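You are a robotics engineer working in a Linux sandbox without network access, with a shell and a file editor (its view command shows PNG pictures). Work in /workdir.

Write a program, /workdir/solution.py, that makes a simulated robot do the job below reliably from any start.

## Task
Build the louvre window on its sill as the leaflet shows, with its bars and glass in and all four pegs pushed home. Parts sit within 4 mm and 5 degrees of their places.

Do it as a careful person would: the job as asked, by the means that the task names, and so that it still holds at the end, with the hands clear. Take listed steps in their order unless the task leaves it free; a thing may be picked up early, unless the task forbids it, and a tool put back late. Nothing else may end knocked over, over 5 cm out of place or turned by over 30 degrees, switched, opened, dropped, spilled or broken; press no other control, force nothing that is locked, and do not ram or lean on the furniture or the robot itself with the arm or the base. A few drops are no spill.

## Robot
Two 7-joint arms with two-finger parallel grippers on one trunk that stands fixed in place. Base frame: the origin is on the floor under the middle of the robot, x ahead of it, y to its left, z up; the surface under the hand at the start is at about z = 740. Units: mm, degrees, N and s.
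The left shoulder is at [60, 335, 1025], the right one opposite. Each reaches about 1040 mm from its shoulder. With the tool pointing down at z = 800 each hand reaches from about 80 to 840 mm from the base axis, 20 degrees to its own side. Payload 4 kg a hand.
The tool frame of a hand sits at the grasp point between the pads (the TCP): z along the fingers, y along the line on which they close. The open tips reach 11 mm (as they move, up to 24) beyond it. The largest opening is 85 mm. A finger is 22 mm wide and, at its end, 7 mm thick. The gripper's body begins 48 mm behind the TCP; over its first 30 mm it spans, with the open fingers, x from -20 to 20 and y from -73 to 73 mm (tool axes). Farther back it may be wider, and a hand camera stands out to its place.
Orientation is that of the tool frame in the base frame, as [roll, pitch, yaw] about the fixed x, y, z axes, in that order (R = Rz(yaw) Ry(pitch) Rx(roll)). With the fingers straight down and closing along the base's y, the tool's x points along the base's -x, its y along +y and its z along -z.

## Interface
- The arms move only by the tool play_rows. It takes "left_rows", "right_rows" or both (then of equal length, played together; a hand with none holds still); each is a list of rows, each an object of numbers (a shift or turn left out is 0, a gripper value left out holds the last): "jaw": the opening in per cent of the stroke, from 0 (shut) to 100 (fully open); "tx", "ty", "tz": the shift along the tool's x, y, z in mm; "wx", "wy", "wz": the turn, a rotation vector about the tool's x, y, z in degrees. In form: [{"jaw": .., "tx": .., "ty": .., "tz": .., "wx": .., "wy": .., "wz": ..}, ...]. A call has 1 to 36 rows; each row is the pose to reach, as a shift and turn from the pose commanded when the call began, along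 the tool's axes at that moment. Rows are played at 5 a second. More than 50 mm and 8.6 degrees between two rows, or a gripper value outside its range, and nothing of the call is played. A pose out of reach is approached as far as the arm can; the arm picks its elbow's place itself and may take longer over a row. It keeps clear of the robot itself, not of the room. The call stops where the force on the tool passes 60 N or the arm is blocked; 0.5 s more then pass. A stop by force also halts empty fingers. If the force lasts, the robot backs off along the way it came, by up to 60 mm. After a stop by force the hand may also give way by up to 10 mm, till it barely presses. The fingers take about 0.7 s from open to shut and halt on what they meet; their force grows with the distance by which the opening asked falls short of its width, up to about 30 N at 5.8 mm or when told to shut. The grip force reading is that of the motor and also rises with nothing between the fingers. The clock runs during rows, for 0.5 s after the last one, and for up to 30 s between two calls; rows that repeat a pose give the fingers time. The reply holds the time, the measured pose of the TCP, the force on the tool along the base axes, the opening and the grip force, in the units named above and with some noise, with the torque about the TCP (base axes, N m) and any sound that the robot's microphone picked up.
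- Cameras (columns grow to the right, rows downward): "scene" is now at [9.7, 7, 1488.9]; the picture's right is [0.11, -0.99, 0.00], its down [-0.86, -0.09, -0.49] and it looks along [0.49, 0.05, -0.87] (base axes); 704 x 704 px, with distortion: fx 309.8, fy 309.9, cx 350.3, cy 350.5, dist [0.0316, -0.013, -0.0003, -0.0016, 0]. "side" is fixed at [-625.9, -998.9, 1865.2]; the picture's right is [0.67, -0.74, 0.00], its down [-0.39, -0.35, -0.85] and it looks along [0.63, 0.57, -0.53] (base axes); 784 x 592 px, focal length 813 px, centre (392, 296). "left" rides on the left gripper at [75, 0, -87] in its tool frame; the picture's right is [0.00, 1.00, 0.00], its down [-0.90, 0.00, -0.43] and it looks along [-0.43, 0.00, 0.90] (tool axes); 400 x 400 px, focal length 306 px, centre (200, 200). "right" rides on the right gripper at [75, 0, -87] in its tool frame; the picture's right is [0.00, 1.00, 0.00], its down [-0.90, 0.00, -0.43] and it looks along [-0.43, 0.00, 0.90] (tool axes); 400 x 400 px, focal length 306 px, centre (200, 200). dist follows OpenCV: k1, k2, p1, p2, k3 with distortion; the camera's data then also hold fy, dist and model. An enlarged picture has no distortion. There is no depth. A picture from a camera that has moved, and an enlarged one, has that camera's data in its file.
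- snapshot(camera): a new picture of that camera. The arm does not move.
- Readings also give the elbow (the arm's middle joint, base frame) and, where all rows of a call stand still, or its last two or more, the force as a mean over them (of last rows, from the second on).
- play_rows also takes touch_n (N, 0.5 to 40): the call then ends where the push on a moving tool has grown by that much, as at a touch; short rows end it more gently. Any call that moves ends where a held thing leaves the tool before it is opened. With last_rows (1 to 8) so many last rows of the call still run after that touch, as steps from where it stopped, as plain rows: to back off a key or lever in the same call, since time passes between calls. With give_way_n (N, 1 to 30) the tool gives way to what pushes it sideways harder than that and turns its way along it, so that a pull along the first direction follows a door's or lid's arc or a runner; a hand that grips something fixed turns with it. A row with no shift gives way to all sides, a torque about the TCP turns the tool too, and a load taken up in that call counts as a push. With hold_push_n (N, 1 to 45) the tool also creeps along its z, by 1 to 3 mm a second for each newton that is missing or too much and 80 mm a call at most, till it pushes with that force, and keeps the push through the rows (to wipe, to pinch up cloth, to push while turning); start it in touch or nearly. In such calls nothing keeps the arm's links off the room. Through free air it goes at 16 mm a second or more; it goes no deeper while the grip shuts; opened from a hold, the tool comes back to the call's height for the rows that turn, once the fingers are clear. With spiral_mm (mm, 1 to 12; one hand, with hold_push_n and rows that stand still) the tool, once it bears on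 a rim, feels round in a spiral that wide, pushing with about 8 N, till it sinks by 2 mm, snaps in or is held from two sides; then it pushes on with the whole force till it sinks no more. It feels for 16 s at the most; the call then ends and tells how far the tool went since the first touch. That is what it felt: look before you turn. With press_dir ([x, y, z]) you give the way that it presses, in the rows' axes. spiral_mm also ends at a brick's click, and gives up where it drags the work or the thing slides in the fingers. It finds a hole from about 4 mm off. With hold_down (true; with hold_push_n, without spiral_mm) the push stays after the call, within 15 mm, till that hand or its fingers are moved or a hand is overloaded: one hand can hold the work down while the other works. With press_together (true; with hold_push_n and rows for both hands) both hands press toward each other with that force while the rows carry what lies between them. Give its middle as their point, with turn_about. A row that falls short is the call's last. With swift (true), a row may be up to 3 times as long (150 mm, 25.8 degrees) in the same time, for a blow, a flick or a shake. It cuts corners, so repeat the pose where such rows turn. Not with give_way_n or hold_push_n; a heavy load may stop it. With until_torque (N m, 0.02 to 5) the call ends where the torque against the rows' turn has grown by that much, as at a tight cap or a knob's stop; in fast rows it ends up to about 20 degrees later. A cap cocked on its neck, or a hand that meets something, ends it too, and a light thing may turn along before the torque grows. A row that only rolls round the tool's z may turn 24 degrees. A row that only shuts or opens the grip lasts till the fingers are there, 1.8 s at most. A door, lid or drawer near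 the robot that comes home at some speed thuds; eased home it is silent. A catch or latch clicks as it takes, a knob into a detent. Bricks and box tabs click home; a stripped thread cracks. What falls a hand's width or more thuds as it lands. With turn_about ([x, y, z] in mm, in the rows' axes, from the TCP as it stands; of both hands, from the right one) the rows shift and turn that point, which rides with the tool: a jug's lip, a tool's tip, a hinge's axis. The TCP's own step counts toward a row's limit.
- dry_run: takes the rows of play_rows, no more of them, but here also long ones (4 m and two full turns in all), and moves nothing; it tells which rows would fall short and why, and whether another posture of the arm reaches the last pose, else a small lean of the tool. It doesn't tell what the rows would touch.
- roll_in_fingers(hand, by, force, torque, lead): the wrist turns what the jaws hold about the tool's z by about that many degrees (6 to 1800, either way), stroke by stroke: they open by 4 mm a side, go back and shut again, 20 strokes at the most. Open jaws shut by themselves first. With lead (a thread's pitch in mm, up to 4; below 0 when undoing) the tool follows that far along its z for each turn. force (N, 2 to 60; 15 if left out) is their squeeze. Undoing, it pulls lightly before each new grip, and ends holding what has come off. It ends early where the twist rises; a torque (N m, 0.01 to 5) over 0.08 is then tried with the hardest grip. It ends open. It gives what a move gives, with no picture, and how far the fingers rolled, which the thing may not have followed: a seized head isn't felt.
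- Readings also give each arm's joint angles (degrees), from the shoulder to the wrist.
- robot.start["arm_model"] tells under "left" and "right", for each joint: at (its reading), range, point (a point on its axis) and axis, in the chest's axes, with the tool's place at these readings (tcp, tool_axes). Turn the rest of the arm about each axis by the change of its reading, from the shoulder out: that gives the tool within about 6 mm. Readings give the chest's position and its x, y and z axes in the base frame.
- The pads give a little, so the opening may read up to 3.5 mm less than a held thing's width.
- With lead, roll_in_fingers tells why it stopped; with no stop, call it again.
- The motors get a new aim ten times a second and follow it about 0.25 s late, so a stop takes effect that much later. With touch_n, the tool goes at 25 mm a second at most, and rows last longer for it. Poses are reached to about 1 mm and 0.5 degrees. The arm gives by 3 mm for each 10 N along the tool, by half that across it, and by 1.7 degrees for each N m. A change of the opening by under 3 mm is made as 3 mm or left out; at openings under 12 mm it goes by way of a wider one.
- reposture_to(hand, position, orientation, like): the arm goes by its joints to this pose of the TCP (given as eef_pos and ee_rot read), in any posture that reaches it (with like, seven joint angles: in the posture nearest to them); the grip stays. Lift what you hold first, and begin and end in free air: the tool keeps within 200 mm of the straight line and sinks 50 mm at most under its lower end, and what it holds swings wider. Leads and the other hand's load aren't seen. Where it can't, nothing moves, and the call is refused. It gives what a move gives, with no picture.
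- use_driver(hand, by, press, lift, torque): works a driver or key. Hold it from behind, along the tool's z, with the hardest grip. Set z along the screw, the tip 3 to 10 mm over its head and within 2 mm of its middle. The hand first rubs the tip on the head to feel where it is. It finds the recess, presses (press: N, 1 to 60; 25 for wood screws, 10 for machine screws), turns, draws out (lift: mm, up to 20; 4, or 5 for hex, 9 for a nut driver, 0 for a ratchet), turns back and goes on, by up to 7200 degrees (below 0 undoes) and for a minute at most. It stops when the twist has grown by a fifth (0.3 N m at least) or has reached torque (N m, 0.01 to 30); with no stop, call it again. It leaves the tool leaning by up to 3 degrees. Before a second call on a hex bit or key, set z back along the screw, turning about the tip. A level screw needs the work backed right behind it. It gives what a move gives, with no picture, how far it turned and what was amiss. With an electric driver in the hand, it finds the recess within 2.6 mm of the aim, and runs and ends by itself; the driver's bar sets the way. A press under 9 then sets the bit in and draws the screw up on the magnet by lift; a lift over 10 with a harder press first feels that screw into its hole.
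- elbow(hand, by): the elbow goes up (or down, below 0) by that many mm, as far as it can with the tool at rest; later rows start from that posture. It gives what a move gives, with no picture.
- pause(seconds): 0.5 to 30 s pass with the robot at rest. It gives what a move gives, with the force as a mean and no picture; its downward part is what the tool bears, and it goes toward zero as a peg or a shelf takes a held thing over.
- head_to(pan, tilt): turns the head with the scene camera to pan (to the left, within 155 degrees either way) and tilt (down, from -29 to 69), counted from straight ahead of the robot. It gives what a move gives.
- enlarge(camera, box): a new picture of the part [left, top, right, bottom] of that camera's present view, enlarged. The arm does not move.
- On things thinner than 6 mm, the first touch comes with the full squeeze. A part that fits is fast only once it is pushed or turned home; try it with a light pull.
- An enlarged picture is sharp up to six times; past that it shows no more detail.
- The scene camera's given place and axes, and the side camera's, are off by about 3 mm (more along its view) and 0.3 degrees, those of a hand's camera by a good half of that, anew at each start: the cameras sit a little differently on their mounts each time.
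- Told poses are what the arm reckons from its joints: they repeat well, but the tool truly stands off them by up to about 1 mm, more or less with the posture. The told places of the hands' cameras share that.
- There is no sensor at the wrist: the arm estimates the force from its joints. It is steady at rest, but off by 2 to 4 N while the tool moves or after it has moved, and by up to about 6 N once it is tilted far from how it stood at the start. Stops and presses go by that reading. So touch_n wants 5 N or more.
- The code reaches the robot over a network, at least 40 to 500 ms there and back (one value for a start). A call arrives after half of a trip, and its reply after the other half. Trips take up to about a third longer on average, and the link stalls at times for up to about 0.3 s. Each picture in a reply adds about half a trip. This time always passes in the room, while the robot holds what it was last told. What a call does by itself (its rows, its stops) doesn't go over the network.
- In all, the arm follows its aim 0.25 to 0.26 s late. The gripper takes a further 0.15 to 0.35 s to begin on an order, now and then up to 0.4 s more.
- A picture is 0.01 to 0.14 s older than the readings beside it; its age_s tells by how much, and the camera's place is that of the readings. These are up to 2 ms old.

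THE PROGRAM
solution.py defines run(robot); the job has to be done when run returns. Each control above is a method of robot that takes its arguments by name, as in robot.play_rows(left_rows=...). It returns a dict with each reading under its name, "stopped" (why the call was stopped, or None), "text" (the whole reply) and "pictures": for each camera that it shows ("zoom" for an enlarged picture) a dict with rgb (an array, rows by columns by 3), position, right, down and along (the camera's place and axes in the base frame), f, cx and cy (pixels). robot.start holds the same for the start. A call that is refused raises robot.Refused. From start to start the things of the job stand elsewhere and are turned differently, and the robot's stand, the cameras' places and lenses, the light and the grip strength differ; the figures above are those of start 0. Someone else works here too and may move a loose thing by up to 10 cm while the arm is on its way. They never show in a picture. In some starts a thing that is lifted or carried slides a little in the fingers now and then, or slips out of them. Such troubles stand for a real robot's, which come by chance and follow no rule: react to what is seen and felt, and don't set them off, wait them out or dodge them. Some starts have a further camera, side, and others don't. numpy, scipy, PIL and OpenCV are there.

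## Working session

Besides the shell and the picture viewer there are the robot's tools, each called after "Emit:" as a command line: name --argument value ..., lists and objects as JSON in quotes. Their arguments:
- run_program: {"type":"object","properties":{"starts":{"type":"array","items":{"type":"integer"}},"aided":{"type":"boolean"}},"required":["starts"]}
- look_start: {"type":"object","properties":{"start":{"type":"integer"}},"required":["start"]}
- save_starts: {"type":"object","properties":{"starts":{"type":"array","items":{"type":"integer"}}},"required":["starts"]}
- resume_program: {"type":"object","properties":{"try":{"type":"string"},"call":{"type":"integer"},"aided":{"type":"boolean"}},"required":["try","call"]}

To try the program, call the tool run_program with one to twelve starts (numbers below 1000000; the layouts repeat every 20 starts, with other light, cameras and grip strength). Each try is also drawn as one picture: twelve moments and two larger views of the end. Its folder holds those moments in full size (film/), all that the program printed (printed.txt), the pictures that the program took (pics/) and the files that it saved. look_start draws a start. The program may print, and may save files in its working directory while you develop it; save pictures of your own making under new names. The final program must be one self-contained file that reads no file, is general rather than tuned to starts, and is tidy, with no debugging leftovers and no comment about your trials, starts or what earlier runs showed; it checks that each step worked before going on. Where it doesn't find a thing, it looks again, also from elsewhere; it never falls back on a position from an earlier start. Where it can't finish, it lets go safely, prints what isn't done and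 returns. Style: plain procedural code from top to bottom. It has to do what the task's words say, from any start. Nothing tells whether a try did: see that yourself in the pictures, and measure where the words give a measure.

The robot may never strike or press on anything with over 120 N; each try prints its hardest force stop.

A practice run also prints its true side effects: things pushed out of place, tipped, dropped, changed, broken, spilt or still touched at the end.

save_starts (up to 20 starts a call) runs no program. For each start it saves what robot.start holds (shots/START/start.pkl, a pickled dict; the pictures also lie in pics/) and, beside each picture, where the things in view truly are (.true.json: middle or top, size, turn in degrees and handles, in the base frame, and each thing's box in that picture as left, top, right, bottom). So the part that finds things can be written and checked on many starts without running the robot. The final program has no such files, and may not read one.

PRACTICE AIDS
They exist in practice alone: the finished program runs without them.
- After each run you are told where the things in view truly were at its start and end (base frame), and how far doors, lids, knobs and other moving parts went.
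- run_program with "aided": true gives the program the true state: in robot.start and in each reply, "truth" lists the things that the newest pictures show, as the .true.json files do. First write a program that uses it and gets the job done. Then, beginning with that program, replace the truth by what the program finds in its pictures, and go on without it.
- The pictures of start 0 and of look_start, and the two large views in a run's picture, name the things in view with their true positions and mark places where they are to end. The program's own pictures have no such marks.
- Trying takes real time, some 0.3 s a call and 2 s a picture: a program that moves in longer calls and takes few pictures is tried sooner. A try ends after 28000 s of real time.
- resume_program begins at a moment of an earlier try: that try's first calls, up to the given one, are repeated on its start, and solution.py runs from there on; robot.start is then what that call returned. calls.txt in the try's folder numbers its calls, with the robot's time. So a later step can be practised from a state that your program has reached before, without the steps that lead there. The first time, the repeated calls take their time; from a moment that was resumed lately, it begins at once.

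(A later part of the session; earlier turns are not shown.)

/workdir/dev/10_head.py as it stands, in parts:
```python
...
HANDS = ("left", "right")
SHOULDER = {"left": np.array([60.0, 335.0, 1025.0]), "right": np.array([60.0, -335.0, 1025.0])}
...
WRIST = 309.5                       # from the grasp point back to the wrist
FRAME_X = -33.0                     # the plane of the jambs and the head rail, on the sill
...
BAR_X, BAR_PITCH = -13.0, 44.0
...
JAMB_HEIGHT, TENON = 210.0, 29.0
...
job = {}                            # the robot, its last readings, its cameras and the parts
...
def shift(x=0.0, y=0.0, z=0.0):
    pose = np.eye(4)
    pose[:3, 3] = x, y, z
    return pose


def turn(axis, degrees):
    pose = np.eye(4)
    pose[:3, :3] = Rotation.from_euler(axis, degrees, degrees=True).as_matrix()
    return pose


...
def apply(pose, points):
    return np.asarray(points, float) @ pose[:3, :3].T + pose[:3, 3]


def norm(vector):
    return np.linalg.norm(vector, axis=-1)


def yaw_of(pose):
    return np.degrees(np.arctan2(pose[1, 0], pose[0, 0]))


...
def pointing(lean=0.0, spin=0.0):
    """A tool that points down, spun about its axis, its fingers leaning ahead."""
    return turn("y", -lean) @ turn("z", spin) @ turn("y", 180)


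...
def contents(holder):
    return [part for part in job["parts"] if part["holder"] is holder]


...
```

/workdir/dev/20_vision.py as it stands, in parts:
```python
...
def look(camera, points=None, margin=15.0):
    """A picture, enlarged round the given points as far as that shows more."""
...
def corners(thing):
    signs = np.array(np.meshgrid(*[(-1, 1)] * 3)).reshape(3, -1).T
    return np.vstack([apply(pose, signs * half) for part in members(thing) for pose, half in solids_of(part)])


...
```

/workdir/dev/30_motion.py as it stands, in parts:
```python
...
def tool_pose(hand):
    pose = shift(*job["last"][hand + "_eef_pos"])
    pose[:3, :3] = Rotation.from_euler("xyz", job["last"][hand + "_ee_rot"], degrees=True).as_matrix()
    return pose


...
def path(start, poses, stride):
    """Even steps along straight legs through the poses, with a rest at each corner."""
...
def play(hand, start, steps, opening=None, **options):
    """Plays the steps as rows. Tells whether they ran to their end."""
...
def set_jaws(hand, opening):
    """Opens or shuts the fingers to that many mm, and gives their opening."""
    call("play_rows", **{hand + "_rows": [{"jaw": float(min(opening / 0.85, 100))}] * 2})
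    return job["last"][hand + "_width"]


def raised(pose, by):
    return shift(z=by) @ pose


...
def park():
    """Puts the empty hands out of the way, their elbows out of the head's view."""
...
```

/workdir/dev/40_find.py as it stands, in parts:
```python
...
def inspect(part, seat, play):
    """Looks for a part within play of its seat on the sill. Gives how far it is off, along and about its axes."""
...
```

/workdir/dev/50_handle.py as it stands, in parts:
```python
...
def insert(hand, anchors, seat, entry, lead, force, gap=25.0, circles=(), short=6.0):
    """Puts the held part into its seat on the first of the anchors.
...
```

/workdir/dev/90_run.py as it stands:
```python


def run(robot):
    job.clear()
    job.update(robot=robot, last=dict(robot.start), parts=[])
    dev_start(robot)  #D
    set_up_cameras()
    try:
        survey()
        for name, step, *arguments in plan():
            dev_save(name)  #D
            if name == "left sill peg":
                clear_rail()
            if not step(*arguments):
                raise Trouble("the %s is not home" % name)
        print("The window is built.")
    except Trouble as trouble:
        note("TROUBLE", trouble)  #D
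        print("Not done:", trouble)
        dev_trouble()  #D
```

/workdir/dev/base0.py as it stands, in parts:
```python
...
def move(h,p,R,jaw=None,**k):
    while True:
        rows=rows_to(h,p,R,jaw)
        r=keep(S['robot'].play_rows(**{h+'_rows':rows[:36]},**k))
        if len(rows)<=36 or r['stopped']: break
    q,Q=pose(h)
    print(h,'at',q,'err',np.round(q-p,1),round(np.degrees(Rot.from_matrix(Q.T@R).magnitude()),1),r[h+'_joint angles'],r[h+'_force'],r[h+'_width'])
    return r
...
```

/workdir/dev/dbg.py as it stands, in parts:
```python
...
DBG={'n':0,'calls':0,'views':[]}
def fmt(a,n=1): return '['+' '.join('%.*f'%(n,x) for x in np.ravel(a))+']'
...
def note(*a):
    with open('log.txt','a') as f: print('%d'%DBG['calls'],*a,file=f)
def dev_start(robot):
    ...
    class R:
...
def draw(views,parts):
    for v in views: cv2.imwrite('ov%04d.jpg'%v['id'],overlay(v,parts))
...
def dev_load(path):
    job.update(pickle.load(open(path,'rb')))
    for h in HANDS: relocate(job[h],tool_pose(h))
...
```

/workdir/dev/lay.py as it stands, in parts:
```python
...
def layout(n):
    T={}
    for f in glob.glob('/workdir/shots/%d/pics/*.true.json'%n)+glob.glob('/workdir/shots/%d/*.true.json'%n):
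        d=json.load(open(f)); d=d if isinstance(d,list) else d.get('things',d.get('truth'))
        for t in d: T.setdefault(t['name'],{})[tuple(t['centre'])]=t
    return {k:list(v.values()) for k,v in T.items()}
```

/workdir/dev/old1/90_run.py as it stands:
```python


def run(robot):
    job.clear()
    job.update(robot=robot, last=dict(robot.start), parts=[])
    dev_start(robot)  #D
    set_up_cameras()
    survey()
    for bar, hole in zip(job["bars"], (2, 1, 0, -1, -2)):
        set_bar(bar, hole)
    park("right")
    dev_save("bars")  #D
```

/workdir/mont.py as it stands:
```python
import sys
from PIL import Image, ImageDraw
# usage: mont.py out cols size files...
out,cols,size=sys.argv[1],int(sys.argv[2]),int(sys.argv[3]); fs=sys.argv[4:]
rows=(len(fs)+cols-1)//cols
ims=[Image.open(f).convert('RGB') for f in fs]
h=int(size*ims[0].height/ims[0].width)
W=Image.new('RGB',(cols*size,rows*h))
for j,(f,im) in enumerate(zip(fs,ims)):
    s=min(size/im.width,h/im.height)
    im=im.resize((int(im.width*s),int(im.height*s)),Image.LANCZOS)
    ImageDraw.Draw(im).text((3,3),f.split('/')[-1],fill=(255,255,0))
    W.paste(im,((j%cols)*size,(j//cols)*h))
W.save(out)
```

```bash
cd /workdir; cat dev/dbg.py dev/t11.py dev/t12.py build.sh lg.sh; ls runs; ls runs/023_start25 | head -30
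```

```text
# ================================================================ development only
import pickle, time
DBG={'n':0,'calls':0,'views':[]}
def fmt(a,n=1): return '['+' '.join('%.*f'%(n,x) for x in np.ravel(a))+']'
def pp(P): return fmt(P[:3,3])+fmt(Rotation.from_matrix(P[:3,:3]).as_euler('xyz',degrees=True),2)
def note(*a):
    with open('log.txt','a') as f: print('%d'%DBG['calls'],*a,file=f)
def dev_start(robot):
    DBG.update(n=0,calls=0,views=[])
    class R:
        Refused=robot.Refused; start=robot.start
        def __getattr__(s,k):
            def f(**kw):
                r=getattr(robot,k)(**kw); DBG['calls']+=1
                if k!='enlarge' and not(k=='pause' and DBG.get('reply',{}).get('stopped')): DBG['reply']=r
                if k=='enlarge': DBG['rgb']=r['pictures']['zoom']['rgb']
                if r.get('truth'): DBG['truth']=r['truth']
                if k in('play_rows','reposture_to'):
                    hs=[h for h in HANDS if h+'_rows' in kw] or HANDS
                    snd=[l for l in r['text'].splitlines() if 'sound' in l.lower() or 'heard' in l.lower()]
                    if r['stopped'] or snd or max(norm(np.array(r[h+'_force'])) for h in hs)>7 or DBG.get('loud'):
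                        note('   >',k,*[(h[0],fmt(r[h+'_eef_pos']),fmt(r[h+'_force']),r[h+'_width']) for h in hs],(r['stopped'] or '').replace('the force on the tool changed by as much as was asked','TOUCH').split('; the commanded pose')[0][:250],*snd)
                return r
            return f
    job['robot']=R()
_look=look
def look(camera, points=None, margin=15.0):
    v=_look(camera,points,margin); v['id']=DBG['calls']; v['rgb']=DBG['rgb']
    d={k:v[k] for k in('camera','told','f','centre','arms','pose','id')}; d['rgb']=cv2.imencode('.jpg',v['rgb'][...,::-1],[1,97])[1]
    d['parts']=[(p['name'],p['pose']) for p in job['parts']]; d['tool']={h:tool_pose(h) for h in HANDS}
    with open('views.pkl','ab') as f: pickle.dump(d,f)
    return v
def overlay(view,parts,size=600):
    k=size/view['rgb'].shape[0]; im=cv2.resize(np.ascontiguousarray(view['rgb'][...,::-1]),None,fx=k,fy=k,interpolation=cv2.INTER_CUBIC)
    for part in parts:
        P,way,off=match_edges(view,part,1.0)
        for u,o in zip(project(view,apply(part['pose'],P))*k-.5,off):
            cv2.circle(im,(int(u[0]*16),int(u[1]*16)),16,(0,255,0) if abs(o)<0.8 else (255,0,255),-1,cv2.LINE_AA,4)
    cv2.putText(im,str(view['id']),(5,20),0,.7,(0,255,255),2)
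    return im
def draw(views,parts):
    for v in views: cv2.imwrite('ov%04d.jpg'%v['id'],overlay(v,parts))
def dev_save(name):
    name=name.replace(' ','_'); note('==== SAVE',name,'call',DBG['calls'])
    pickle.dump({k:v for k,v in job.items() if k not in('robot','last')},open('job_%s.pkl'%name,'wb'))
def dev_load(path):
    job.update(pickle.load(open(path,'rb')))
    for h in HANDS: relocate(job[h],tool_pose(h))
def leans():
    sill=job['sill']; v=[look('scene',np.vstack([corners(p) for p in [sill]+contents(sill)]),15)]
    fit(v,[(sill,ON_TABLE)],2); out=[]
    for k,b in zip((2,1,0,-1,-2),job['bars']):
        b['pose']=sill['pose']@shift(BAR_X,k*BAR_PITCH,-BAR_DEPTH)
        search(v,b,(.5,.5,0,2.5,2.5,0)); fit(v,[(b,(.5,.5,.1,2,2,0))],1.5); out.append(fmt(apply(inverse(sill['pose'])@b['pose'],(0,0,254))[:2]-(BAR_X,k*BAR_PITCH))+'%.2f'%support(v,b))
    note('leans',*out,'sill',pp(sill['pose'])); draw(v,[sill]+contents(sill))
def dev_trouble():
    note(DBG['reply']['text'])
    dev_save('trouble')
    for c,p in(('scene',[(300,-550,740),(800,600,1000)]),('left',None),('right',None)): draw([look(c,p)],[])
def run(robot):
    job.clear(); job.update(robot=robot,last=dict(robot.start),parts=[]); dev_start(robot); DBG['side']=1
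    dev_load('/workdir/runs/014_start22/job_left_sill_peg.pkl'); sill=job['sill']
    sill['model']=beam_model(124, 370, 40, FRAME_X, (18.8, 28.8), 5.25, -15)
    try:
        for name, step, *arguments in plan()[7:]:
            dev_save(name)
            if name == "left sill peg":
                clear_rail()
            if not step(*arguments):
                raise Trouble("the %s is not home" % name)
        print("The window is built.")
    except Trouble as trouble:
        note("TROUBLE", trouble); print("Not done:", trouble); dev_trouble()
def do_steps(steps):
    for name, step, *arguments in steps:
        dev_save(name)
        if name == "left sill peg":
            clear_rail()
        for attempt in range(3):
            try:
                if not step(*arguments):
                    note("NOT HOME", name); print("not home", name)
                break
            except Astray as trouble:
                note("ASTRAY", name, trouble); print("astray", name, trouble)
                dev_save("astray%d" % DBG["calls"])
                for h in HANDS:
                    if not contents(job[h]): move(h, raised(tool_pose(h), 0))
                park()
                draw([look("scene", [(330,-480,740),(700,560,900)])], [])
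                if name != "head rail":
                    for p in job["parts"][:]:
                        if p["holder"] is None and p["name"] in ("bar", "peg", "glass blade"): p["pose"] = shift(z=-2000)
                    if "jamb" in name: raise
                    break
def run(robot):
    job.clear(); job.update(robot=robot,last=dict(robot.start),parts=[]); dev_start(robot)
    set_up_cameras()
    try:
        survey()
        do_steps(plan())
        park()
        print("The window is built.")
    except Trouble as trouble:
        note("TROUBLE", trouble); print("Not done:", trouble); dev_trouble()
#!/bin/bash
# build.sh [run-file] -> dev solution ; build.sh final -> tidy solution
cd /workdir
if [ "$1" = final ]; then cat dev/[1-8]0_*.py dev/90_run.py | grep -v '#D$' > solution.py
else cat dev/[1-8]0_*.py dev/dbg.py ${1:-dev/90_run.py} > solution.py; fi
python -m py_compile solution.py && wc -l solution.py
#!/bin/bash
# lg.sh run [tail]: the log without routine lines
cut -c1-${3:-200} /workdir/runs/$1*/log.txt | grep -v "> play_rows ('l'.*('r'.*) $" | grep -v '^left\|^right\|^chest\|^head' | awk '/ press /{p=$0; n++; next} n{print "  (" n " presses, last:) " p; n=0} {print}' | tail -n ${2:-60}
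002_start0
003_start20
004_start20
005_start21
005_start30
006_start21
007_start21
008_start21
009_start21
010_start21
011_start21
012_start21
013_start21
014_start22
014_start24
015_start22
016_start22
017_start22
018_start22
019_start22
020_start22
021_start22
022_start22
023_start23
023_start25
023_start27
023_start28
024_start25
calls.txt
film.png
job_astray498.pkl
job_bar_1.pkl
job_bar_2.pkl
job_bar_3.pkl
job_bar_4.pkl
job_bar_5.pkl
job_glass_blade_1.pkl
job_glass_blade_2.pkl
job_glass_blade_3.pkl
job_head_rail.pkl
job_left_head_peg.pkl
job_left_jamb.pkl
job_left_sill_peg.pkl
job_right_head_peg.pkl
job_right_jamb.pkl
job_right_sill_peg.pkl
log.txt
ov0035.jpg
ov0042.jpg
ov0043.jpg
ov0049.jpg
ov0050.jpg
ov0058.jpg
ov0059.jpg
ov0067.jpg
ov0068.jpg
ov0077.jpg
ov0079.jpg
```

View /workdir/runs/023_start25/film.png

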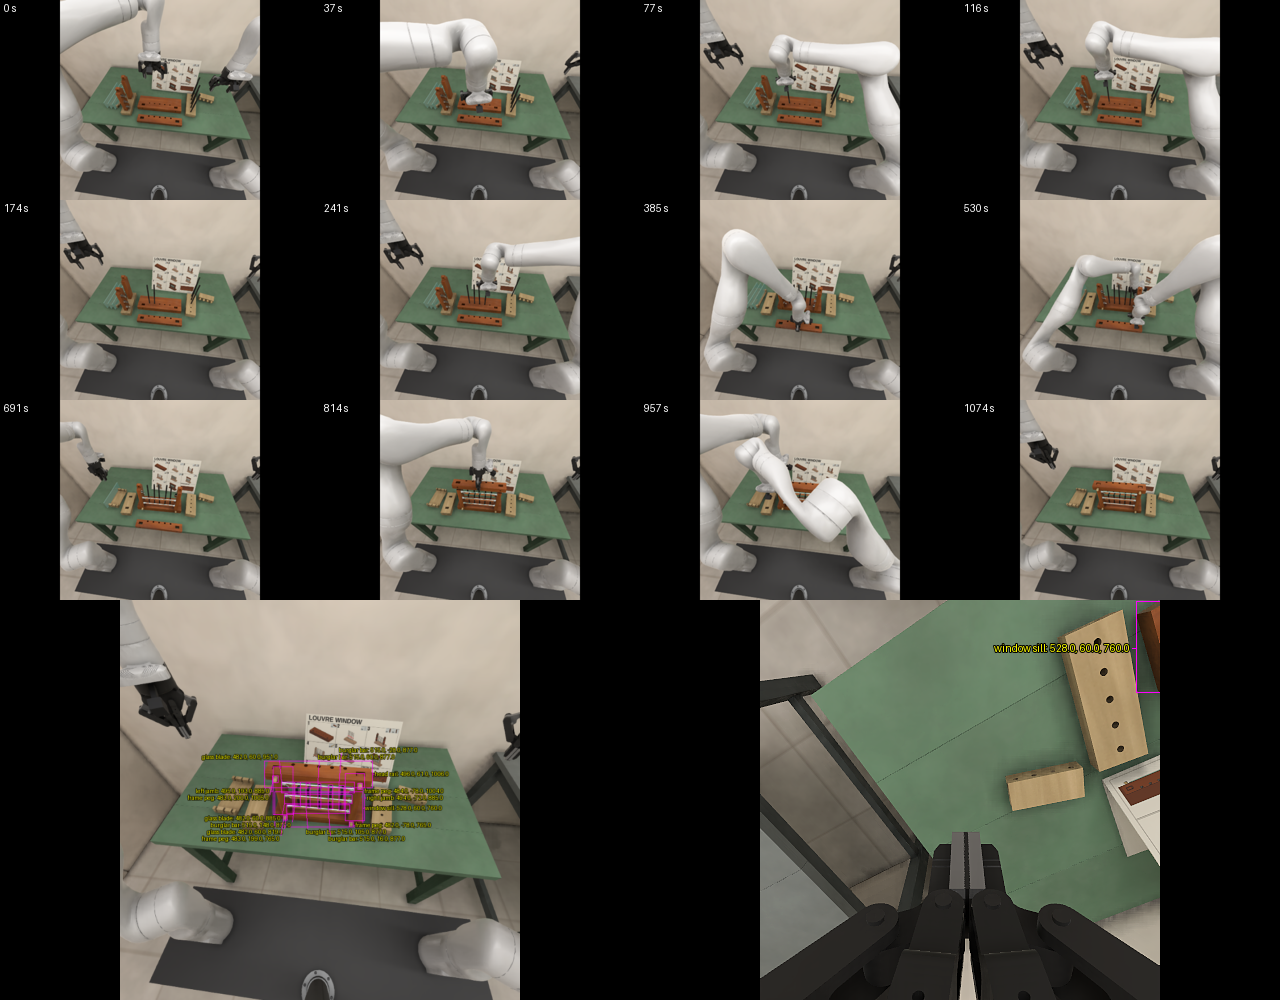

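```bash
cd /workdir; ./lg.sh 023_start25 400 190 | sed -n '1,400p' | awk '/SAVE head_rail/{f=1} f' | head -120
```

```text
349 ==== SAVE head_rail call 349
351 spot head rail [351] [327.9 45.9 772.1][0.00 -0.00 -0.85] [0.1 -0.9 -0.0 -0.0 -0.0 -0.0] 1.00
353 grip head rail [-0.2 -0.3 -0.6 -0.0 0.2 0.1] [42.7, 37.5, -5.1, 117.2, 6.9, 25.4, 38.0]
359 sight [358, 359] [-2.5 -0.2 -0.9 0.0 0.4 0.3] held [0.60 0.98] anchors [0.00 0.90 0.00 0.75 0.00 0.67] True ['[0.0 0.0 -0.0]', '[-0.5 0.2 0.7]']
361 lined [-0.28 0.17 0.01] [-0.23 -0.03 -0.24] [29.0, 28.6, -4.8, 67.9, 2.2, 83.5, 56.8]
361 in [-0.29 0.30 34.01 -0.23 -0.03 -0.24] [-0.6 -1.5 -4.7]
362    > play_rows ('l', '[495.3 59.4 1030.7]', '[-1.7 -0.1 -0.9]', 58.1) stopped in row 14 (left hand): TOUCH
363 in [-0.22 0.90 14.71 -0.23 -0.23 -0.04] [-2.2 -0.1 -1.5]
364 in [-0.35 0.31 14.61 -0.33 -0.43 0.06] [-1.1 0.6 2.2]
365 in [0.26 0.30 14.91 -0.23 -0.43 -0.04] [-2.5 0.9 0.6]
366 in [-0.26 0.81 14.81 -0.33 -0.53 0.06] [0.3 -0.1 1.3]
367 in [-0.14 0.59 14.92 -0.13 -0.33 0.06] [-2.2 -0.6 1.2]
371 sight [370, 371] [1.7 0.2 0.3 0.1 -0.3 -0.2] held [1.00 0.98] anchors [0.00 0.87 0.00 0.76 0.00 0.73] True ['[0.0 0.0 0.0]', '[-0.6 -0.1 0.9]']
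374 lined [-0.83 0.66 0.44] [0.53 -0.30 0.36] [28.6, 28.5, -5.9, 68.0, 3.2, 83.6, 55.8]
374 in [-1.00 0.36 34.44 0.53 -0.30 0.36] [-1.3 -1.3 -4.3]
375    > play_rows ('l', '[495.6 60.1 1031.0]', '[-2.2 0.0 -1.4]', 58.1) stopped in row 14 (left hand): TOUCH
376 in [-0.31 -0.10 14.83 0.23 -0.40 0.16] [-2.2 0.2 -2.1]
377 in [-0.52 0.60 14.73 0.23 -0.50 0.26] [-2.8 0.8 0.6]
378 in [-0.82 0.19 14.53 0.33 -0.50 0.06] [0.5 0.0 -0.3]
379 in [-0.32 -0.41 14.63 0.33 -0.50 0.16] [-1.8 -0.5 2.0]
380 in [-0.23 0.16 12.43 0.63 -0.60 0.16] [-0.2 -0.6 1.5]
384 sight [383, 384] [0.7 0.2 -0.1 0.3 -2.0 0.0] held [1.00 0.98] anchors [0.00 0.88 0.00 0.74 0.00 0.71] True ['[0.0 -0.0 0.0]', '[-0.7 -0.2 1.2]']
387 lined [-0.05 -0.38 -0.07] [0.01 0.15 -0.18] [25.8, 28.3, -7.8, 68.6, 1.6, 82.7, 57.4]
387 in [0.03 -0.39 33.93 0.01 0.15 -0.18] [-1.0 0.4 -3.8]
388    > play_rows ('l', '[496.2 60.9 1030.2]', '[-1.2 -1.0 -1.6]', 58.1) stopped in row 14 (left hand): TOUCH
389 in [0.32 0.02 14.43 -0.09 0.05 0.03] [-0.7 -0.9 -2.5]
390 in [0.31 -0.11 14.03 0.21 -0.05 0.03] [-2.5 -0.2 0.9]
391 in [0.31 -0.00 13.93 0.11 -0.05 0.03] [-1.9 -0.5 0.9]
392 in [0.30 0.07 13.63 0.41 -0.15 0.03] [-2.9 -0.7 -0.4]
393 in [0.42 -0.09 8.63 0.01 0.05 0.03] [-0.2 -0.7 -3.3]
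397 sight [396, 397] [0.2 0.0 0.5 0.1 -1.1 0.1] held [1.00 0.98] anchors [0.00 0.87 0.00 0.76 0.00 0.73] True ['[0.0 0.0 -0.0]', '[-0.6 -0.3 0.8]']
398 lined [-0.09 -0.24 0.05] [0.14 0.35 -0.11] [24.4, 28.2, -9.1, 68.9, 1.2, 82.3, 57.6]
398 in [0.11 -0.31 34.05 0.14 0.35 -0.11] [-1.5 -0.7 -3.7]
399    > play_rows ('l', '[496.3 61.0 1016.7]', '[-1.3 0.8 -1.1]', 58.1) stopped in row 21 (left hand): TOUCH
400 in [0.28 -0.20 0.05 0.04 0.05 -0.09] [-1.3 0.9 -1.6]
400 in [0.28 -0.20 0.05 0.04 0.05 -0.09] [-1.3 0.9 -1.6]
404 spot sill [404] [528.5 60.8 780.0][-0.00 -0.00 -0.17] [0.0 0.0 0.0 0.0 -0.0 -0.0] 0.91
404 inspect head rail 404 [0.8 -0.1 -0.3 -0.1 -0.1 -0.0] 1.00
404 ==== SAVE left_head_peg call 404
406 spot peg block [406] [642.7 -353.4 777.0][0.00 -0.00 -16.66] [-0.0 -0.0 -0.0 0.0 -0.0 -0.3] 0.99
408 grip peg [-0.5 -0.1 -0.6 0.1 0.0 0.0] [-1.9, 43.8, -7.7, 100.7, 25.0, 24.6, 138.3]
409 aside [0.0 0.0 0.0] roll 0
410 STRAIN right [0.0 13.4 0.0]
413 backed [11.6 0.5 -3.3] [0.3 -1.3 -1.1] [7.6, 27.1, -12.2, 75.4, 5.5, 78.0, 70.7] [250.1, 310.1, 1400.1]
416 sight [415, 416] [-0.0 0.9 -1.1 -0.1 0.1 -0.0] held [1.00 0.00] anchors [0.93 0.50] True ['[-0.0 0.1 -0.2]', '[0.1 0.0 0.1]']
417 lined [-0.57 0.04 -0.13] [0.09 -0.04 0.13] [65.9, 41.0, 4.5, 53.6, 9.8, 79.3, 116.0]
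417 in [-35.57 -0.08 -0.17 0.09 -0.04 0.13] [1.5 -0.1 0.8]
418 in [-23.63 0.55 0.72 0.09 0.26 0.13] [0.7 -0.4 -0.2]
  (23 presses, last:) 443 press [1.0 0.4 2.9 49.7 0.3 0.4] [-14.2 -1.8 -6.5 27.2 -8.5 1.9] [30.3 0.5 6.4 -37.1 -3.0 1.5] [-178.0, -0.1, -89.9] [-179.7, 17.5, -179.0]
444 eased [1.0 0.7 1.7 47.8 0.6 -0.2] [1.0 -0.2 0.6 -2.1 -0.4 -0.3]
448 reposture right [26.3, 15.5, 55.3, 69.5, -13.1, 101.4, 175.6] [169.0, -285.1, 1429.1]
449     -> [-28.7, 13.8, -23.8, 67.2, 5.6, 100.2, 156.5] [143.0, -382.0, 1434.2] [450.4 -410.0 1180.3][180.00 -0.10 150.10]
450 spot sill [450] [528.5 60.7 780.0][-0.00 -0.00 -0.17] [-0.1 -0.1 0.0 0.0 -0.0 -0.0] 0.92
450 inspect peg 450 [-0.2 0.0 0.0 0.0 0.0 0.0] 1.00
450 ==== SAVE right_head_peg call 450
452 spot peg block [452] [642.8 -352.9 777.0][0.00 -0.00 -16.77] [-0.0 0.5 -0.0 0.0 -0.0 -0.1] 0.95
454 grip peg [-0.2 -0.0 -0.4 -0.3 -0.1 0.2] [-3.2, 45.6, -15.3, 98.3, 35.6, 28.3, 126.3]
455 aside [0.0 0.0 0.0] roll 0
459 backed [12.0 0.0 -2.8] [-1.4 -1.9 0.1] [30.6, 41.9, -13.5, 50.6, 1.3, 81.6, 49.9] [302.9, 192.1, 1339.1]
462 sight [461, 462] [-0.7 0.6 -1.4 -0.1 0.0 -0.2] held [0.97 0.00] anchors [0.93 1.00] True ['[0.1 -0.6 0.0]', '[-0.0 -0.6 0.1]']
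465 lined [0.97 -0.37 0.52] [-0.23 -0.04 0.21] [10.8, 13.3, -40.7, 102.3, 22.7, 60.0, 120.0]
465 in [-34.03 -0.55 0.49 -0.23 -0.04 0.21] [2.2 0.3 -1.2]
466    > play_rows ('r', '[406.2 -78.8 1017.5]', '[0.2 -0.5 -2.2]', 14.3) stopped in row 10 (right hand): TOUCH
467 in [-21.85 -0.11 0.34 -0.23 0.06 0.21] [0.5 -0.6 -2.2]
  (23 presses, last:) 492 press [0.0 1.3 2.7 49.4 1.2 0.4] [-20.5 -8.8 -6.6 26.9 -6.8 3.8] [32.9 3.6 7.2 -39.8 -2.4 6.3] [-177.8, -10.5, -89.5] [179.9, 16.5, 179.8]
493 eased [0.2 1.1 2.0 47.4 1.3 -0.3] [0.6 1.2 1.1 -3.6 0.3 0.4]
498 spot sill [498] [528.5 60.8 780.0][-0.00 -0.00 -0.17] [0.0 0.1 0.0 -0.0 -0.0 0.0] 0.93
498 inspect peg 498 [-40.2 -0.1 0.0 0.0 -0.0 -0.0] 0.46
498 ASTRAY right head peg the peg is not in its place
498 ==== SAVE astray498 call 498
```

```bash
cd /workdir; ./lg.sh 023_start27 400 230 | awk '/SAVE left_sill_peg/{f=1} f' | head -50; echo; ./lg.sh 023_start23 400 200 | awk '/SAVE head_rail/{f=1} f' | head -40
```

```text
157 ==== SAVE left_sill_peg call 157
158 spot head rail [158] [365.7 46.1 772.0][-0.00 -0.00 -2.44] [-0.0 -0.1 -0.0 -0.0 -0.0 0.0] 1.00
159 spot head rail [159] [365.7 46.2 772.0][-0.00 -0.00 -2.44] [0.0 0.1 -0.0 -0.0 -0.0 0.0] 1.00
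161 spot peg block [161] [453.5 -348.5 777.0][-0.00 -0.00 29.49] [0.9 1.4 -0.0 -0.0 0.0 0.2] 0.96
163 grip peg [-0.4 -0.3 -0.3 0.1 -0.1 0.1] [-67.6, 78.0, -87.5, 126.2, 88.9, 68.7, 149.8]
164 aside [0.0 0.0 0.0] roll 0
165 STRAIN right [0.0 28.4 0.0]
168 backed [12.2 -0.2 -2.7] [-1.0 0.1 -0.8] [11.5, 56.5, -4.0, 64.7, 3.7, 59.0, 75.3] [404.7, 265.2, 1257.9]
171 sight [170, 171] [-0.2 -0.5 -0.7 0.2 0.0 0.5] held [0.97 0.00] anchors [0.97 1.00] True ['[-0.2 -1.8 -0.2]', '[0.0 -0.0 0.0]']
174 lined [0.33 0.44 -0.45] [-0.16 -0.08 -0.19] [38.8, 66.0, -47.3, 66.6, 62.9, 66.3, 86.3]
174 in [-34.68 0.61 -0.52 -0.16 -0.08 -0.19] [-0.9 0.3 0.9]
175    > play_rows ('r', '[464.0 190.2 776.3]', '[-1.2 2.0 -1.0]', 14.4) stopped in row 11 (right hand): TOUCH
176 in [-23.00 0.63 -0.35 -0.06 0.02 -0.06] [-0.8 2.0 -1.1]
178 SHORT right [-4.1 -1.8 1.2 -0.2 0.7 0.3] [41.0, 63.4, -44.0, 72.0, 66.5, 63.5, 78.9]
  (21 presses, last:) 199 press [-0.1 -0.3 0.9 54.8 1.3 1.9] [-9.8 0.3 -3.4 14.3 -9.3 0.4] [18.0 -1.8 -2.5 -15.6 6.6 0.1] [-178.9, -0.3, -91.0] [179.5, 18.3, 178.9]
200 eased [0.0 -0.3 0.6 54.6 1.7 1.4] [1.6 0.1 -0.5 -1.4 1.0 -0.5]
202 SHORT right [-3.2 -0.6 1.4 0.1 -0.3 -0.0] [39.3, 65.9, -43.1, 64.0, 65.0, 64.5, 87.0]
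204    > play_rows ('r', '[470.1 171.6 801.4]', '[-7.2 0.8 -10.1]', 4.0) stopped in row 5 (right hand): the arm was blocked
205 SHORT right [270.1 517.6 372.6 0.5 -19.8 -29.8] [40.6, 64.3, -45.8, 63.6, 64.2, 73.1, 89.1]
205 TROUBLE the right arm did not get where it was sent
205 time_s: 408.4
stops so far: 1
stopped in row 5 (right hand): the arm was blocked; the commanded pose is now the measured one
205 ==== SAVE trouble call 205

310 ==== SAVE head_rail call 310
312 spot head rail [312] [372.0 64.2 772.0][0.00 0.00 2.93] [-0.3 0.4 -0.0 -0.0 -0.0 -0.0] 0.99
314 grip head rail [-0.4 -0.2 -0.3 -0.1 0.1 -0.1] [30.3, 39.8, -14.1, 113.0, 18.3, 29.3, 29.7]
316    > play_rows ('l', '[372.6 64.2 796.2]', '[1.1 -1.3 -7.1]', 58.1) 
316 STRAIN left [0.0 16.7 0.8]
320 sight [319, 320] [0.2 0.4 -0.5 0.0 0.1 0.0] held [0.99 0.97] anchors [0.00 0.87 0.00 0.75 0.00 0.77] True ['[0.0 0.0 -0.0]', '[-0.1 0.1 0.2]']
323 lined [0.33 -0.03 0.01] [-0.03 0.10 -0.23] [22.3, 40.5, -19.4, 48.9, 12.4, 92.2, 50.1]
323 in [0.38 -0.03 34.01 -0.03 0.10 -0.23] [1.1 1.3 -4.3]
324    > play_rows ('l', '[560.8 38.9 1025.7]', '[1.7 1.2 -2.6]', 58.1) stopped in row 17 (left hand): TOUCH
325 in [0.38 0.21 9.81 -0.43 -0.00 -0.13] [1.6 1.5 -3.7]
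326 in [0.19 0.29 9.71 -0.13 -0.00 -0.13] [1.0 2.5 -0.6]
327 in [0.19 0.27 9.70 -0.03 -0.00 -0.13] [-0.1 0.6 0.0]
328 in [0.30 0.27 9.71 -0.03 0.10 -0.13] [-0.3 0.0 0.2]
329 in [-0.23 0.20 9.60 -0.03 -0.10 -0.23] [2.5 0.5 1.9]
330    > play_rows ('l', '[561.3 43.0 1033.6]', '[1.4 7.1 -25.2]', 58.1) 
330 SHORT left [-4.0 -1.3 19.3 -1.0 -0.7 -0.5] [22.0, 41.2, -19.0, 50.6, 12.4, 91.0, 49.9]
330 TROUBLE the left arm did not get where it was sent
330 time_s: 598.0
330 ==== SAVE trouble call 330
```

```bash
cd /workdir; cat > dev/t14.py <<'EOF'
def run(robot):
    job.clear(); job.update(robot=robot,last=dict(robot.start),parts=[]); dev_start(robot); DBG['loud']=1
    dev_load('/workdir/runs/023_start23/job_head_rail.pkl')
    h='left'; z0=tool_pose(h)[2,3]
    draw([look('left',tool_pose(h)[:3,3],150)],[])
    for i in range(8):
        play(h,tool_pose(h),[raised(tool_pose(h),-1.5)]*2)
        note('down',fmt(tool_pose(h)[2,3]-z0),job['last']['left_force'],job['last']['left_wrist_torque'],job['last']['left_ee_rot'])
    draw([look('scene',np.vstack([corners(p) for p in contents(job['sill'])]),20)],[])
    set_jaws(h,85); move(h,raised(tool_pose(h),60),stride=15.)
    park()
    inspect(job['rail'], shift(FRAME_X, 0, JAMB_HEIGHT + 32), (5, 3, 16, 1, 1, 1))
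EOF
./build.sh dev/t14.py; sed -n '320,330p' runs/023_start23/calls.txt | cut -c1-150
```

```text
1162 solution.py
320 564.5 s enlarge
321 566.6 s play_rows
322 567.6 s play_rows
323 568.5 s play_rows
324 572.5 s play_rows
325 573.6 s pause
326 579.0 s play_rows
327 584.4 s play_rows
328 589.8 s play_rows
329 595.2 s play_rows
330 598.0 s play_rows
```

Emit:
resume_program --try "023_start23" --call 325

```text
start 23: the program ran to its end; ended at 590 s after 14 calls; force stops 0; side effects: none; picture: runs/025_start23/film.png
truly, at the start (base frame, mm): window sill middle [591.0, 38.0, 760.0], turned -87.0 degrees; left jamb middle [511.0, 289.0, 885.0], turned -81.0 degrees; right jamb middle [627.0, 320.0, 885.0], turned -81.0 degrees; burglar bar middle [436.0, -212.0, 875.0], turned -90.0 degrees; burglar bar middle [479.0, -207.0, 875.0], turned -90.0 degrees; burglar bar middle [520.0, -212.0, 875.0], turned -90.0 degrees; burglar bar middle [563.0, -207.0, 875.0], turned -90.0 degrees; burglar bar middle [604.0, -212.0, 875.0], turned -90.0 degrees; glass blade middle [559.0, 524.0, 788.0], turned -1.0 degrees; glass blade middle [558.0, 488.0, 788.0], turned -1.0 degrees; glass blade middle [557.0, 452.0, 788.0], turned -1.0 degrees; head rail middle [372.0, 63.0, 756.0], turned -87.0 degrees; frame peg middle [464.0, -300.0, 763.0], turned -70.0 degrees; frame peg middle [476.0, -330.0, 763.0], turned -70.0 degrees; frame peg middle [487.0, -360.0, 763.0], turned -70.0 degrees; frame peg middle [498.0, -390.0, 763.0], turned -70.0 degrees
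truly, at the end (base frame, mm): window sill middle [593.0, 39.0, 760.0], turned -87.0 degrees; left jamb middle [552.0, 169.0, 885.0], turned -87.0 degrees; right jamb middle [566.0, -95.0, 885.0], turned -87.0 degrees; burglar bar middle [575.0, 126.0, 877.0], turned -77.0 degrees; burglar bar middle [577.0, 83.0, 877.0], turned -81.0 degrees; burglar bar middle [580.0, 38.0, 877.0], turned -80.0 degrees; burglar bar middle [582.0, -5.0, 877.0], turned -82.0 degrees; burglar bar middle [583.0, -47.0, 877.0], turned -84.0 degrees; glass blade middle [547.0, 37.0, 951.0], turned -87.0 degrees; glass blade middle [547.0, 35.0, 885.0], turned -87.0 degrees; glass blade middle [547.0, 37.0, 819.0], turned -87.0 degrees; head rail middle [560.0, 37.0, 1015.0], turned -87.0 degrees; frame peg middle [465.0, -300.0, 763.0], turned -70.0 degrees; frame peg middle [476.0, -330.0, 763.0], turned -71.0 degrees; frame peg middle [555.0, -102.0, 765.0], turned -88.0 degrees; frame peg middle [540.0, 175.0, 765.0], turned -88.0 degrees
```

```bash
cd /workdir; cut -c1-220 runs/025_start23/log.txt; python mont.py /tmp/m.png 2 600 runs/025_start23/ov00*.jpg
```

```text
2    > play_rows ('l', '[560.9 39.0 1025.6]', '[1.7 1.9 -1.5]', 58.1) 
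2 down [0.0] [1.7, 1.9, -1.5] [-0.2, 0.37, 0.31] [-180.0, -0.3, -86.9]
3    > play_rows ('l', '[560.8 39.0 1025.6]', '[1.3 1.9 2.1]', 58.1) 
3 down [0.0] [1.3, 1.9, 2.1] [-0.17, 0.35, 0.32] [-179.9, -0.3, -86.8]
4    > play_rows ('l', '[560.8 38.9 1025.6]', '[0.9 2.5 3.3]', 58.1) 
4 down [0.0] [0.9, 2.5, 3.3] [-0.19, 0.3, 0.32] [-179.9, -0.3, -86.8]
5    > play_rows ('l', '[560.8 38.9 1025.5]', '[0.4 2.5 6.2]', 58.1) 
5 down [-0.1] [0.4, 2.5, 6.2] [-0.09, 0.32, 0.32] [-179.8, -0.3, -86.8]
6    > play_rows ('l', '[560.8 38.9 1025.5]', '[0.2 2.8 7.6]', 58.1) 
6 down [-0.1] [0.2, 2.8, 7.6] [-0.07, 0.32, 0.31] [-179.7, -0.3, -86.8]
7    > play_rows ('l', '[560.8 38.9 1025.5]', '[0.2 3.1 10.3]', 58.1) 
7 down [-0.1] [0.2, 3.1, 10.3] [-0.05, 0.4, 0.34] [-179.7, -0.3, -86.8]
8    > play_rows ('l', '[560.7 38.8 1025.5]', '[0.1 3.2 11.6]', 58.1) 
8 down [-0.1] [0.1, 3.2, 11.6] [-0.03, 0.44, 0.34] [-179.7, -0.3, -86.8]
9    > play_rows ('l', '[560.7 38.8 1025.5]', '[-0.1 3.5 14.5]', 58.1) 
9 down [-0.1] [-0.1, 3.5, 14.5] [-0.02, 0.47, 0.31] [-179.7, -0.3, -86.8]
11    > play_rows ('l', '[560.7 38.9 1025.6]', '[2.2 1.1 -0.9]', 85.3) 
12    > play_rows ('l', '[560.5 38.2 1073.4]', '[1.5 2.4 -0.9]', 85.3) 
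12 SHORT left [0.6 0.3 12.2 -0.4 -0.3 0.0] [23.0, 40.7, -19.1, 44.1, 12.4, 96.7, 50.5]
13    > play_rows ('l', '[450.5 410.4 1180.4]', '[0.9 -0.2 -1.4]', 85.3) 
14 spot sill [14] [592.7 39.9 780.0][0.00 0.00 3.15] [-0.1 0.0 0.0 0.0 -0.0 0.0] 0.86
14 inspect head rail 14 [-0.0 0.1 9.0 -1.5 -0.9 1.2] 0.87
```

View /tmp/m.png

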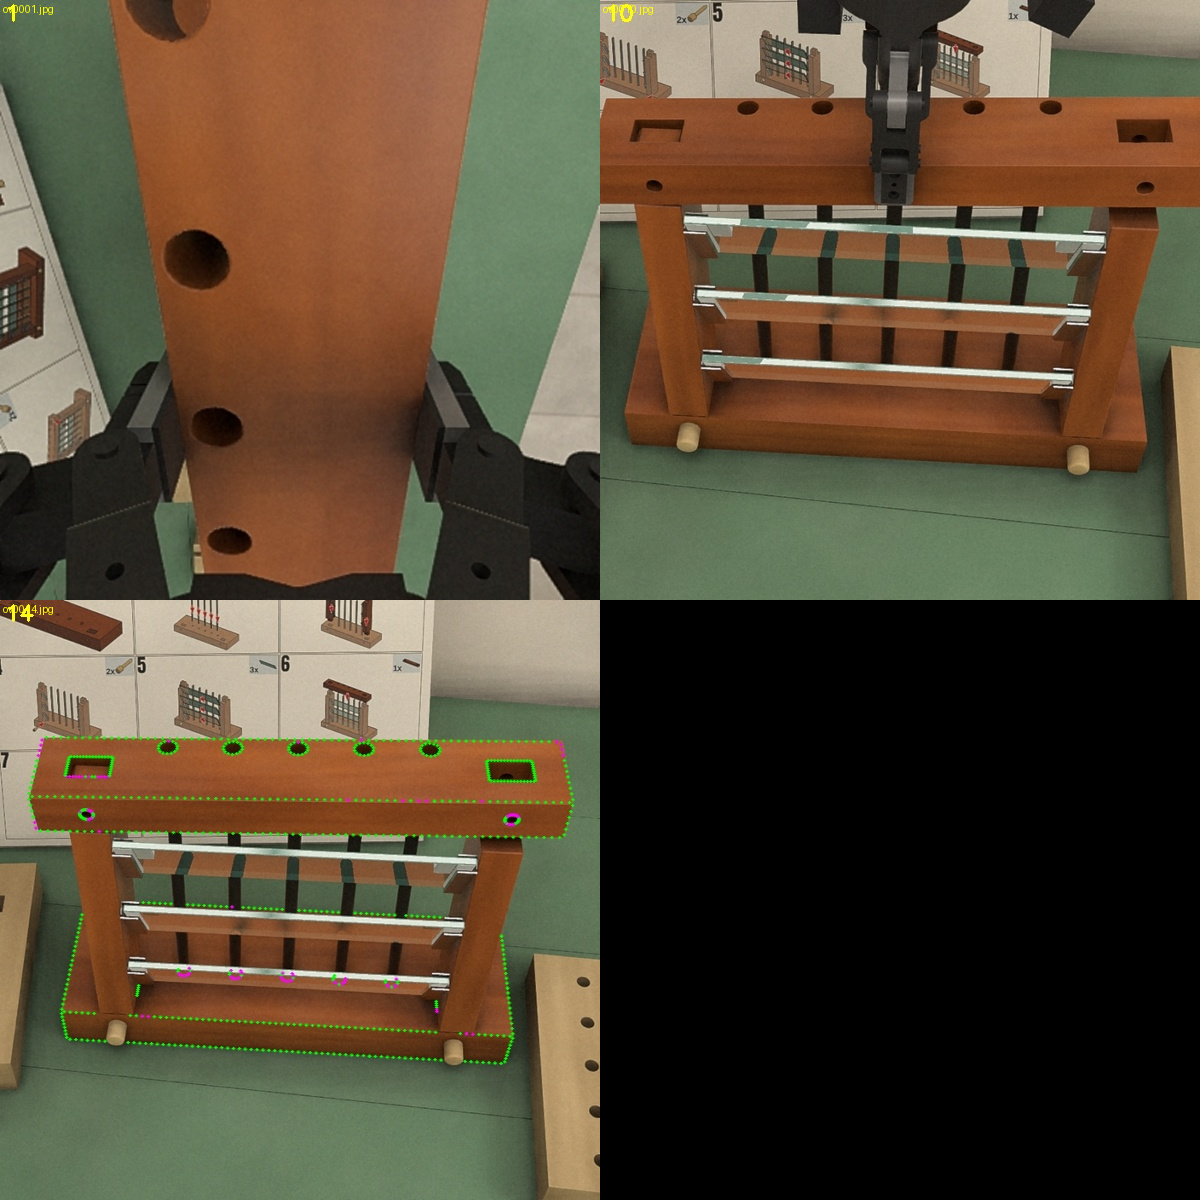

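```bash
cd /workdir; cat dev/lay.py; cat dev/off.py | head -40; cat > /tmp/r.py <<'EOF'
import sys; sys.path.insert(0,'/workdir/dev')
exec(open('/workdir/dev/10_head.py').read()); exec(open('/workdir/dev/30_motion.py').read()); exec(open('/workdir/dev/lay.py').read())
for n in range(20):
    L=layout(n); print(n,{k:(np.round(v[:2,3]).tolist(),round(yaw_of(v))) for k,v in L.items() if hasattr(v,'shape')})
EOF
python /tmp/r.py
```

```text
import json,glob
def layout(n):
    T={}
    for f in glob.glob('/workdir/shots/%d/pics/*.true.json'%n)+glob.glob('/workdir/shots/%d/*.true.json'%n):
        d=json.load(open(f)); d=d if isinstance(d,list) else d.get('things',d.get('truth'))
        for t in d: T.setdefault(t['name'],{})[tuple(t['centre'])]=t
    return {k:list(v.values()) for k,v in T.items()}
import glob, time, pickle, sys
src=''.join(open(f).read() for f in sorted(glob.glob('/workdir/dev/[1-8]0_*.py')))
exec(compile(src,'lib','exec'))
np.set_printoptions(precision=2,suppress=True,linewidth=170)
def fmt(a,n=1): return '['+' '.join('%.*f'%(n,x) for x in np.ravel(a))+']'
def pp(P): return fmt(P[:3,3])+fmt(Rotation.from_matrix(P[:3,:3]).as_euler('xyz',degrees=True),2)
def unpack(d):
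    v=dict(d); rgb=cv2.imdecode(d['rgb'],1); v['rgb']=rgb; v.update(develop(rgb)); return v
def survey(path):
    rec=pickle.load(open(path,'rb')); job.clear(); job.update(rec['job'],parts=[]); V={}
    for d in rec['views']: V.setdefault(d['tag'],[]).append(unpack(d))
    T={}
    for t in rec['truth']: T.setdefault(t['name'],[]).append(t)
    return V,T
def overlay(view,parts,size=600):
    k=size/view['rgb'].shape[0]; im=cv2.resize(view['rgb'][...,::-1],None,fx=k,fy=k,interpolation=cv2.INTER_CUBIC)
    for part in parts:
        P,way,off=match_edges(view,part,1.0)
        for u,o in zip(project(view,apply(part['pose'],P))*k-.5,off):
            cv2.circle(im,(int(u[0]*16),int(u[1]*16)),18,(0,255,0) if abs(o)<0.7 else (255,0,255),-1,cv2.LINE_AA,4)
    return im
def sheet(ims,cols,path='/tmp/a.png'):
    ims=list(ims); ims+=[ims[0]*0]*(-len(ims)%cols)
    cv2.imwrite(path,np.vstack([np.hstack(ims[i:i+cols]) for i in range(0,len(ims),cols)]))

SILL=beam_model(124,370,40,-33,(18.8,28.8),5.25,-15); RAIL=beam_model(58,350,32,0,(19.6,29.6),6.4,-16)
def calib(V,T):
    s=T['window sill'][0]; r=T['head rail'][0]
    sill=new_part('sill',SILL,shift(*s['centre'][:2],780)@turn('z',s['yaw']+90)); rail=new_part('rail',RAIL,shift(*r['centre'][:2],772)@turn('z',r['yaw']+90))
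    vs=V['sill']+V['rail']+V['cal']; fl=(10,10,0,0,0,5)
    for reach in(6,2):
        m=fit(vs,[(sill,fl),(rail,fl)],reach,{'scene':(4,4,6,.4,.4,.4),'left':(2,2,2,.25,.25,.25),'right':(2,2,2,.25,.25,.25)})
        for c in m: job[c]['mount']=m[c]
    for l in V.values():
        for v in l: v['pose']=v['told']@job[v['camera']]['mount']
    return sill,rail
def onplane(view,px,z):
    d=view['pose'][:3,:3]@np.r_[(np.array(px)-view['centre'])/view['f'],1]; e=view['pose'][:3,3]; return e+d*(z-e[2])/d[2]
def fit_params(views,part,make,p0,slack,pslack,reach=3):
    """joint fit of pose and model params (numeric derivative of the matched points by nearest counterpart)"""
0 {}
1 {}
2 {}
3 {}
4 {}
5 {}
6 {}
7 {}
8 {}
9 {}
10 {}
11 {}
12 {}
13 {}
14 {}
15 {}
16 {}
17 {}
18 {}
19 {}
```

```bash
cd /workdir; cat > /tmp/r.py <<'EOF'
import sys; sys.path.insert(0,'/workdir/dev')
exec(open('/workdir/dev/10_head.py').read()); exec(open('/workdir/dev/30_motion.py').read()); exec(open('/workdir/dev/lay.py').read())
def reach(h,p): return norm(apply(p,(0,0,-WRIST))-SHOULDER[h])
for n in range(20):
    L=layout(n); s=L['window sill'][0]; r=L['head rail'][0]
    S=shift(*s['centre'][:2],780)@turn('z',s['yaw']+90); R=shift(*r['centre'][:2],772)@turn('z',r['yaw']+90)
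    out=[]
    for a in(0,12,18):
        g=shift(z=-6)@turn('x',-a)@pointing(0,90)
        out.append('%d/%d'%(reach('left',S@shift(FRAME_X,0,242+54)@g),reach('left',R@g)))
    bars=[min(reach(h,S@shift(BAR_X,k*44,224+10+25)@pointing()) for h in HANDS) for k in range(-2,3)]
    print(n,s['centre'][:2],round(s['yaw']+90),r['centre'][:2],round(r['yaw']+90),out,np.round(bars))
print(apply(shift(z=-6)@turn('x',-12)@pointing(0,90),(0,0,-WRIST)))
EOF
python /tmp/r.py
```

```text
0 [533.0, 62.0] -3 [393.0, 63.0] 0 ['626/432', '600/394', '586/378'] [639. 644. 625. 609. 595.]
1 [602.0, 60.0] -2 [443.0, 63.0] 11 ['678/472', '652/427', '639/407'] [690. 696. 678. 663. 650.]
2 [553.0, 41.0] 5 [384.0, 75.0] -9 ['652/418', '617/390', '599/378'] [652. 670. 650. 628. 609.]
3 [591.0, 38.0] 3 [372.0, 63.0] 3 ['680/416', '648/374', '632/355'] [677. 695. 679. 660. 642.]
4 [567.0, 55.0] 8 [405.0, 76.0] -5 ['656/434', '621/403', '603/391'] [672. 679. 654. 632. 612.]
5 [527.0, 60.0] -1 [373.0, 46.0] 0 ['623/428', '595/387', '580/369'] [635. 642. 622. 604. 589.]
6 [592.0, 39.0] -2 [371.0, 36.0] -1 ['679/434', '652/392', '638/374'] [673. 694. 679. 663. 648.]
7 [584.0, 49.0] -1 [366.0, 47.0] -2 ['669/423', '641/383', '627/366'] [672. 688. 669. 652. 638.]
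8 [574.0, 56.0] 10 [388.0, 100.0] -7 ['662/406', '625/379', '606/369'] [680. 685. 660. 636. 615.]
9 [564.0, 63.0] 1 [409.0, 57.0] -12 ['649/449', '620/423', '605/413'] [666. 668. 648. 630. 615.]
10 [595.0, 43.0] -18 [403.0, 60.0] 6 ['677/442', '666/399', '660/380'] [663. 687. 679. 673. 670.]
11 [598.0, 46.0] -5 [391.0, 46.0] -8 ['680/442', '656/410', '644/396'] [678. 697. 681. 666. 655.]
12 [541.0, 48.0] 0 [381.0, 44.0] 2 ['639/436', '609/393', '593/374'] [641. 658. 637. 619. 603.]
13 [594.0, 41.0] -1 [383.0, 66.0] 8 ['680/423', '652/377', '637/357'] [676. 697. 680. 663. 648.]
14 [549.0, 54.0] 0 [389.0, 41.0] -4 ['642/444', '613/407', '597/391'] [649. 661. 640. 622. 607.]
15 [559.0, 60.0] -8 [396.0, 74.0] 8 ['645/428', '624/384', '613/364'] [652. 660. 645. 632. 623.]
16 [561.0, 52.0] 10 [414.0, 41.0] 1 ['654/462', '617/423', '597/405'] [669. 677. 651. 628. 606.]
17 [602.0, 67.0] 3 [378.0, 39.0] 0 ['676/437', '647/395', '632/377'] [698. 696. 676. 658. 642.]
18 [545.0, 67.0] -1 [412.0, 39.0] -3 ['633/462', '606/426', '592/410'] [652. 651. 632. 615. 601.]
19 [577.0, 61.0] -7 [380.0, 26.0] 4 ['658/447', '636/401', '625/380'] [667. 673. 658. 645. 636.]
[-8.41611634e-30  6.43486683e+01  2.96736682e+02]
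```

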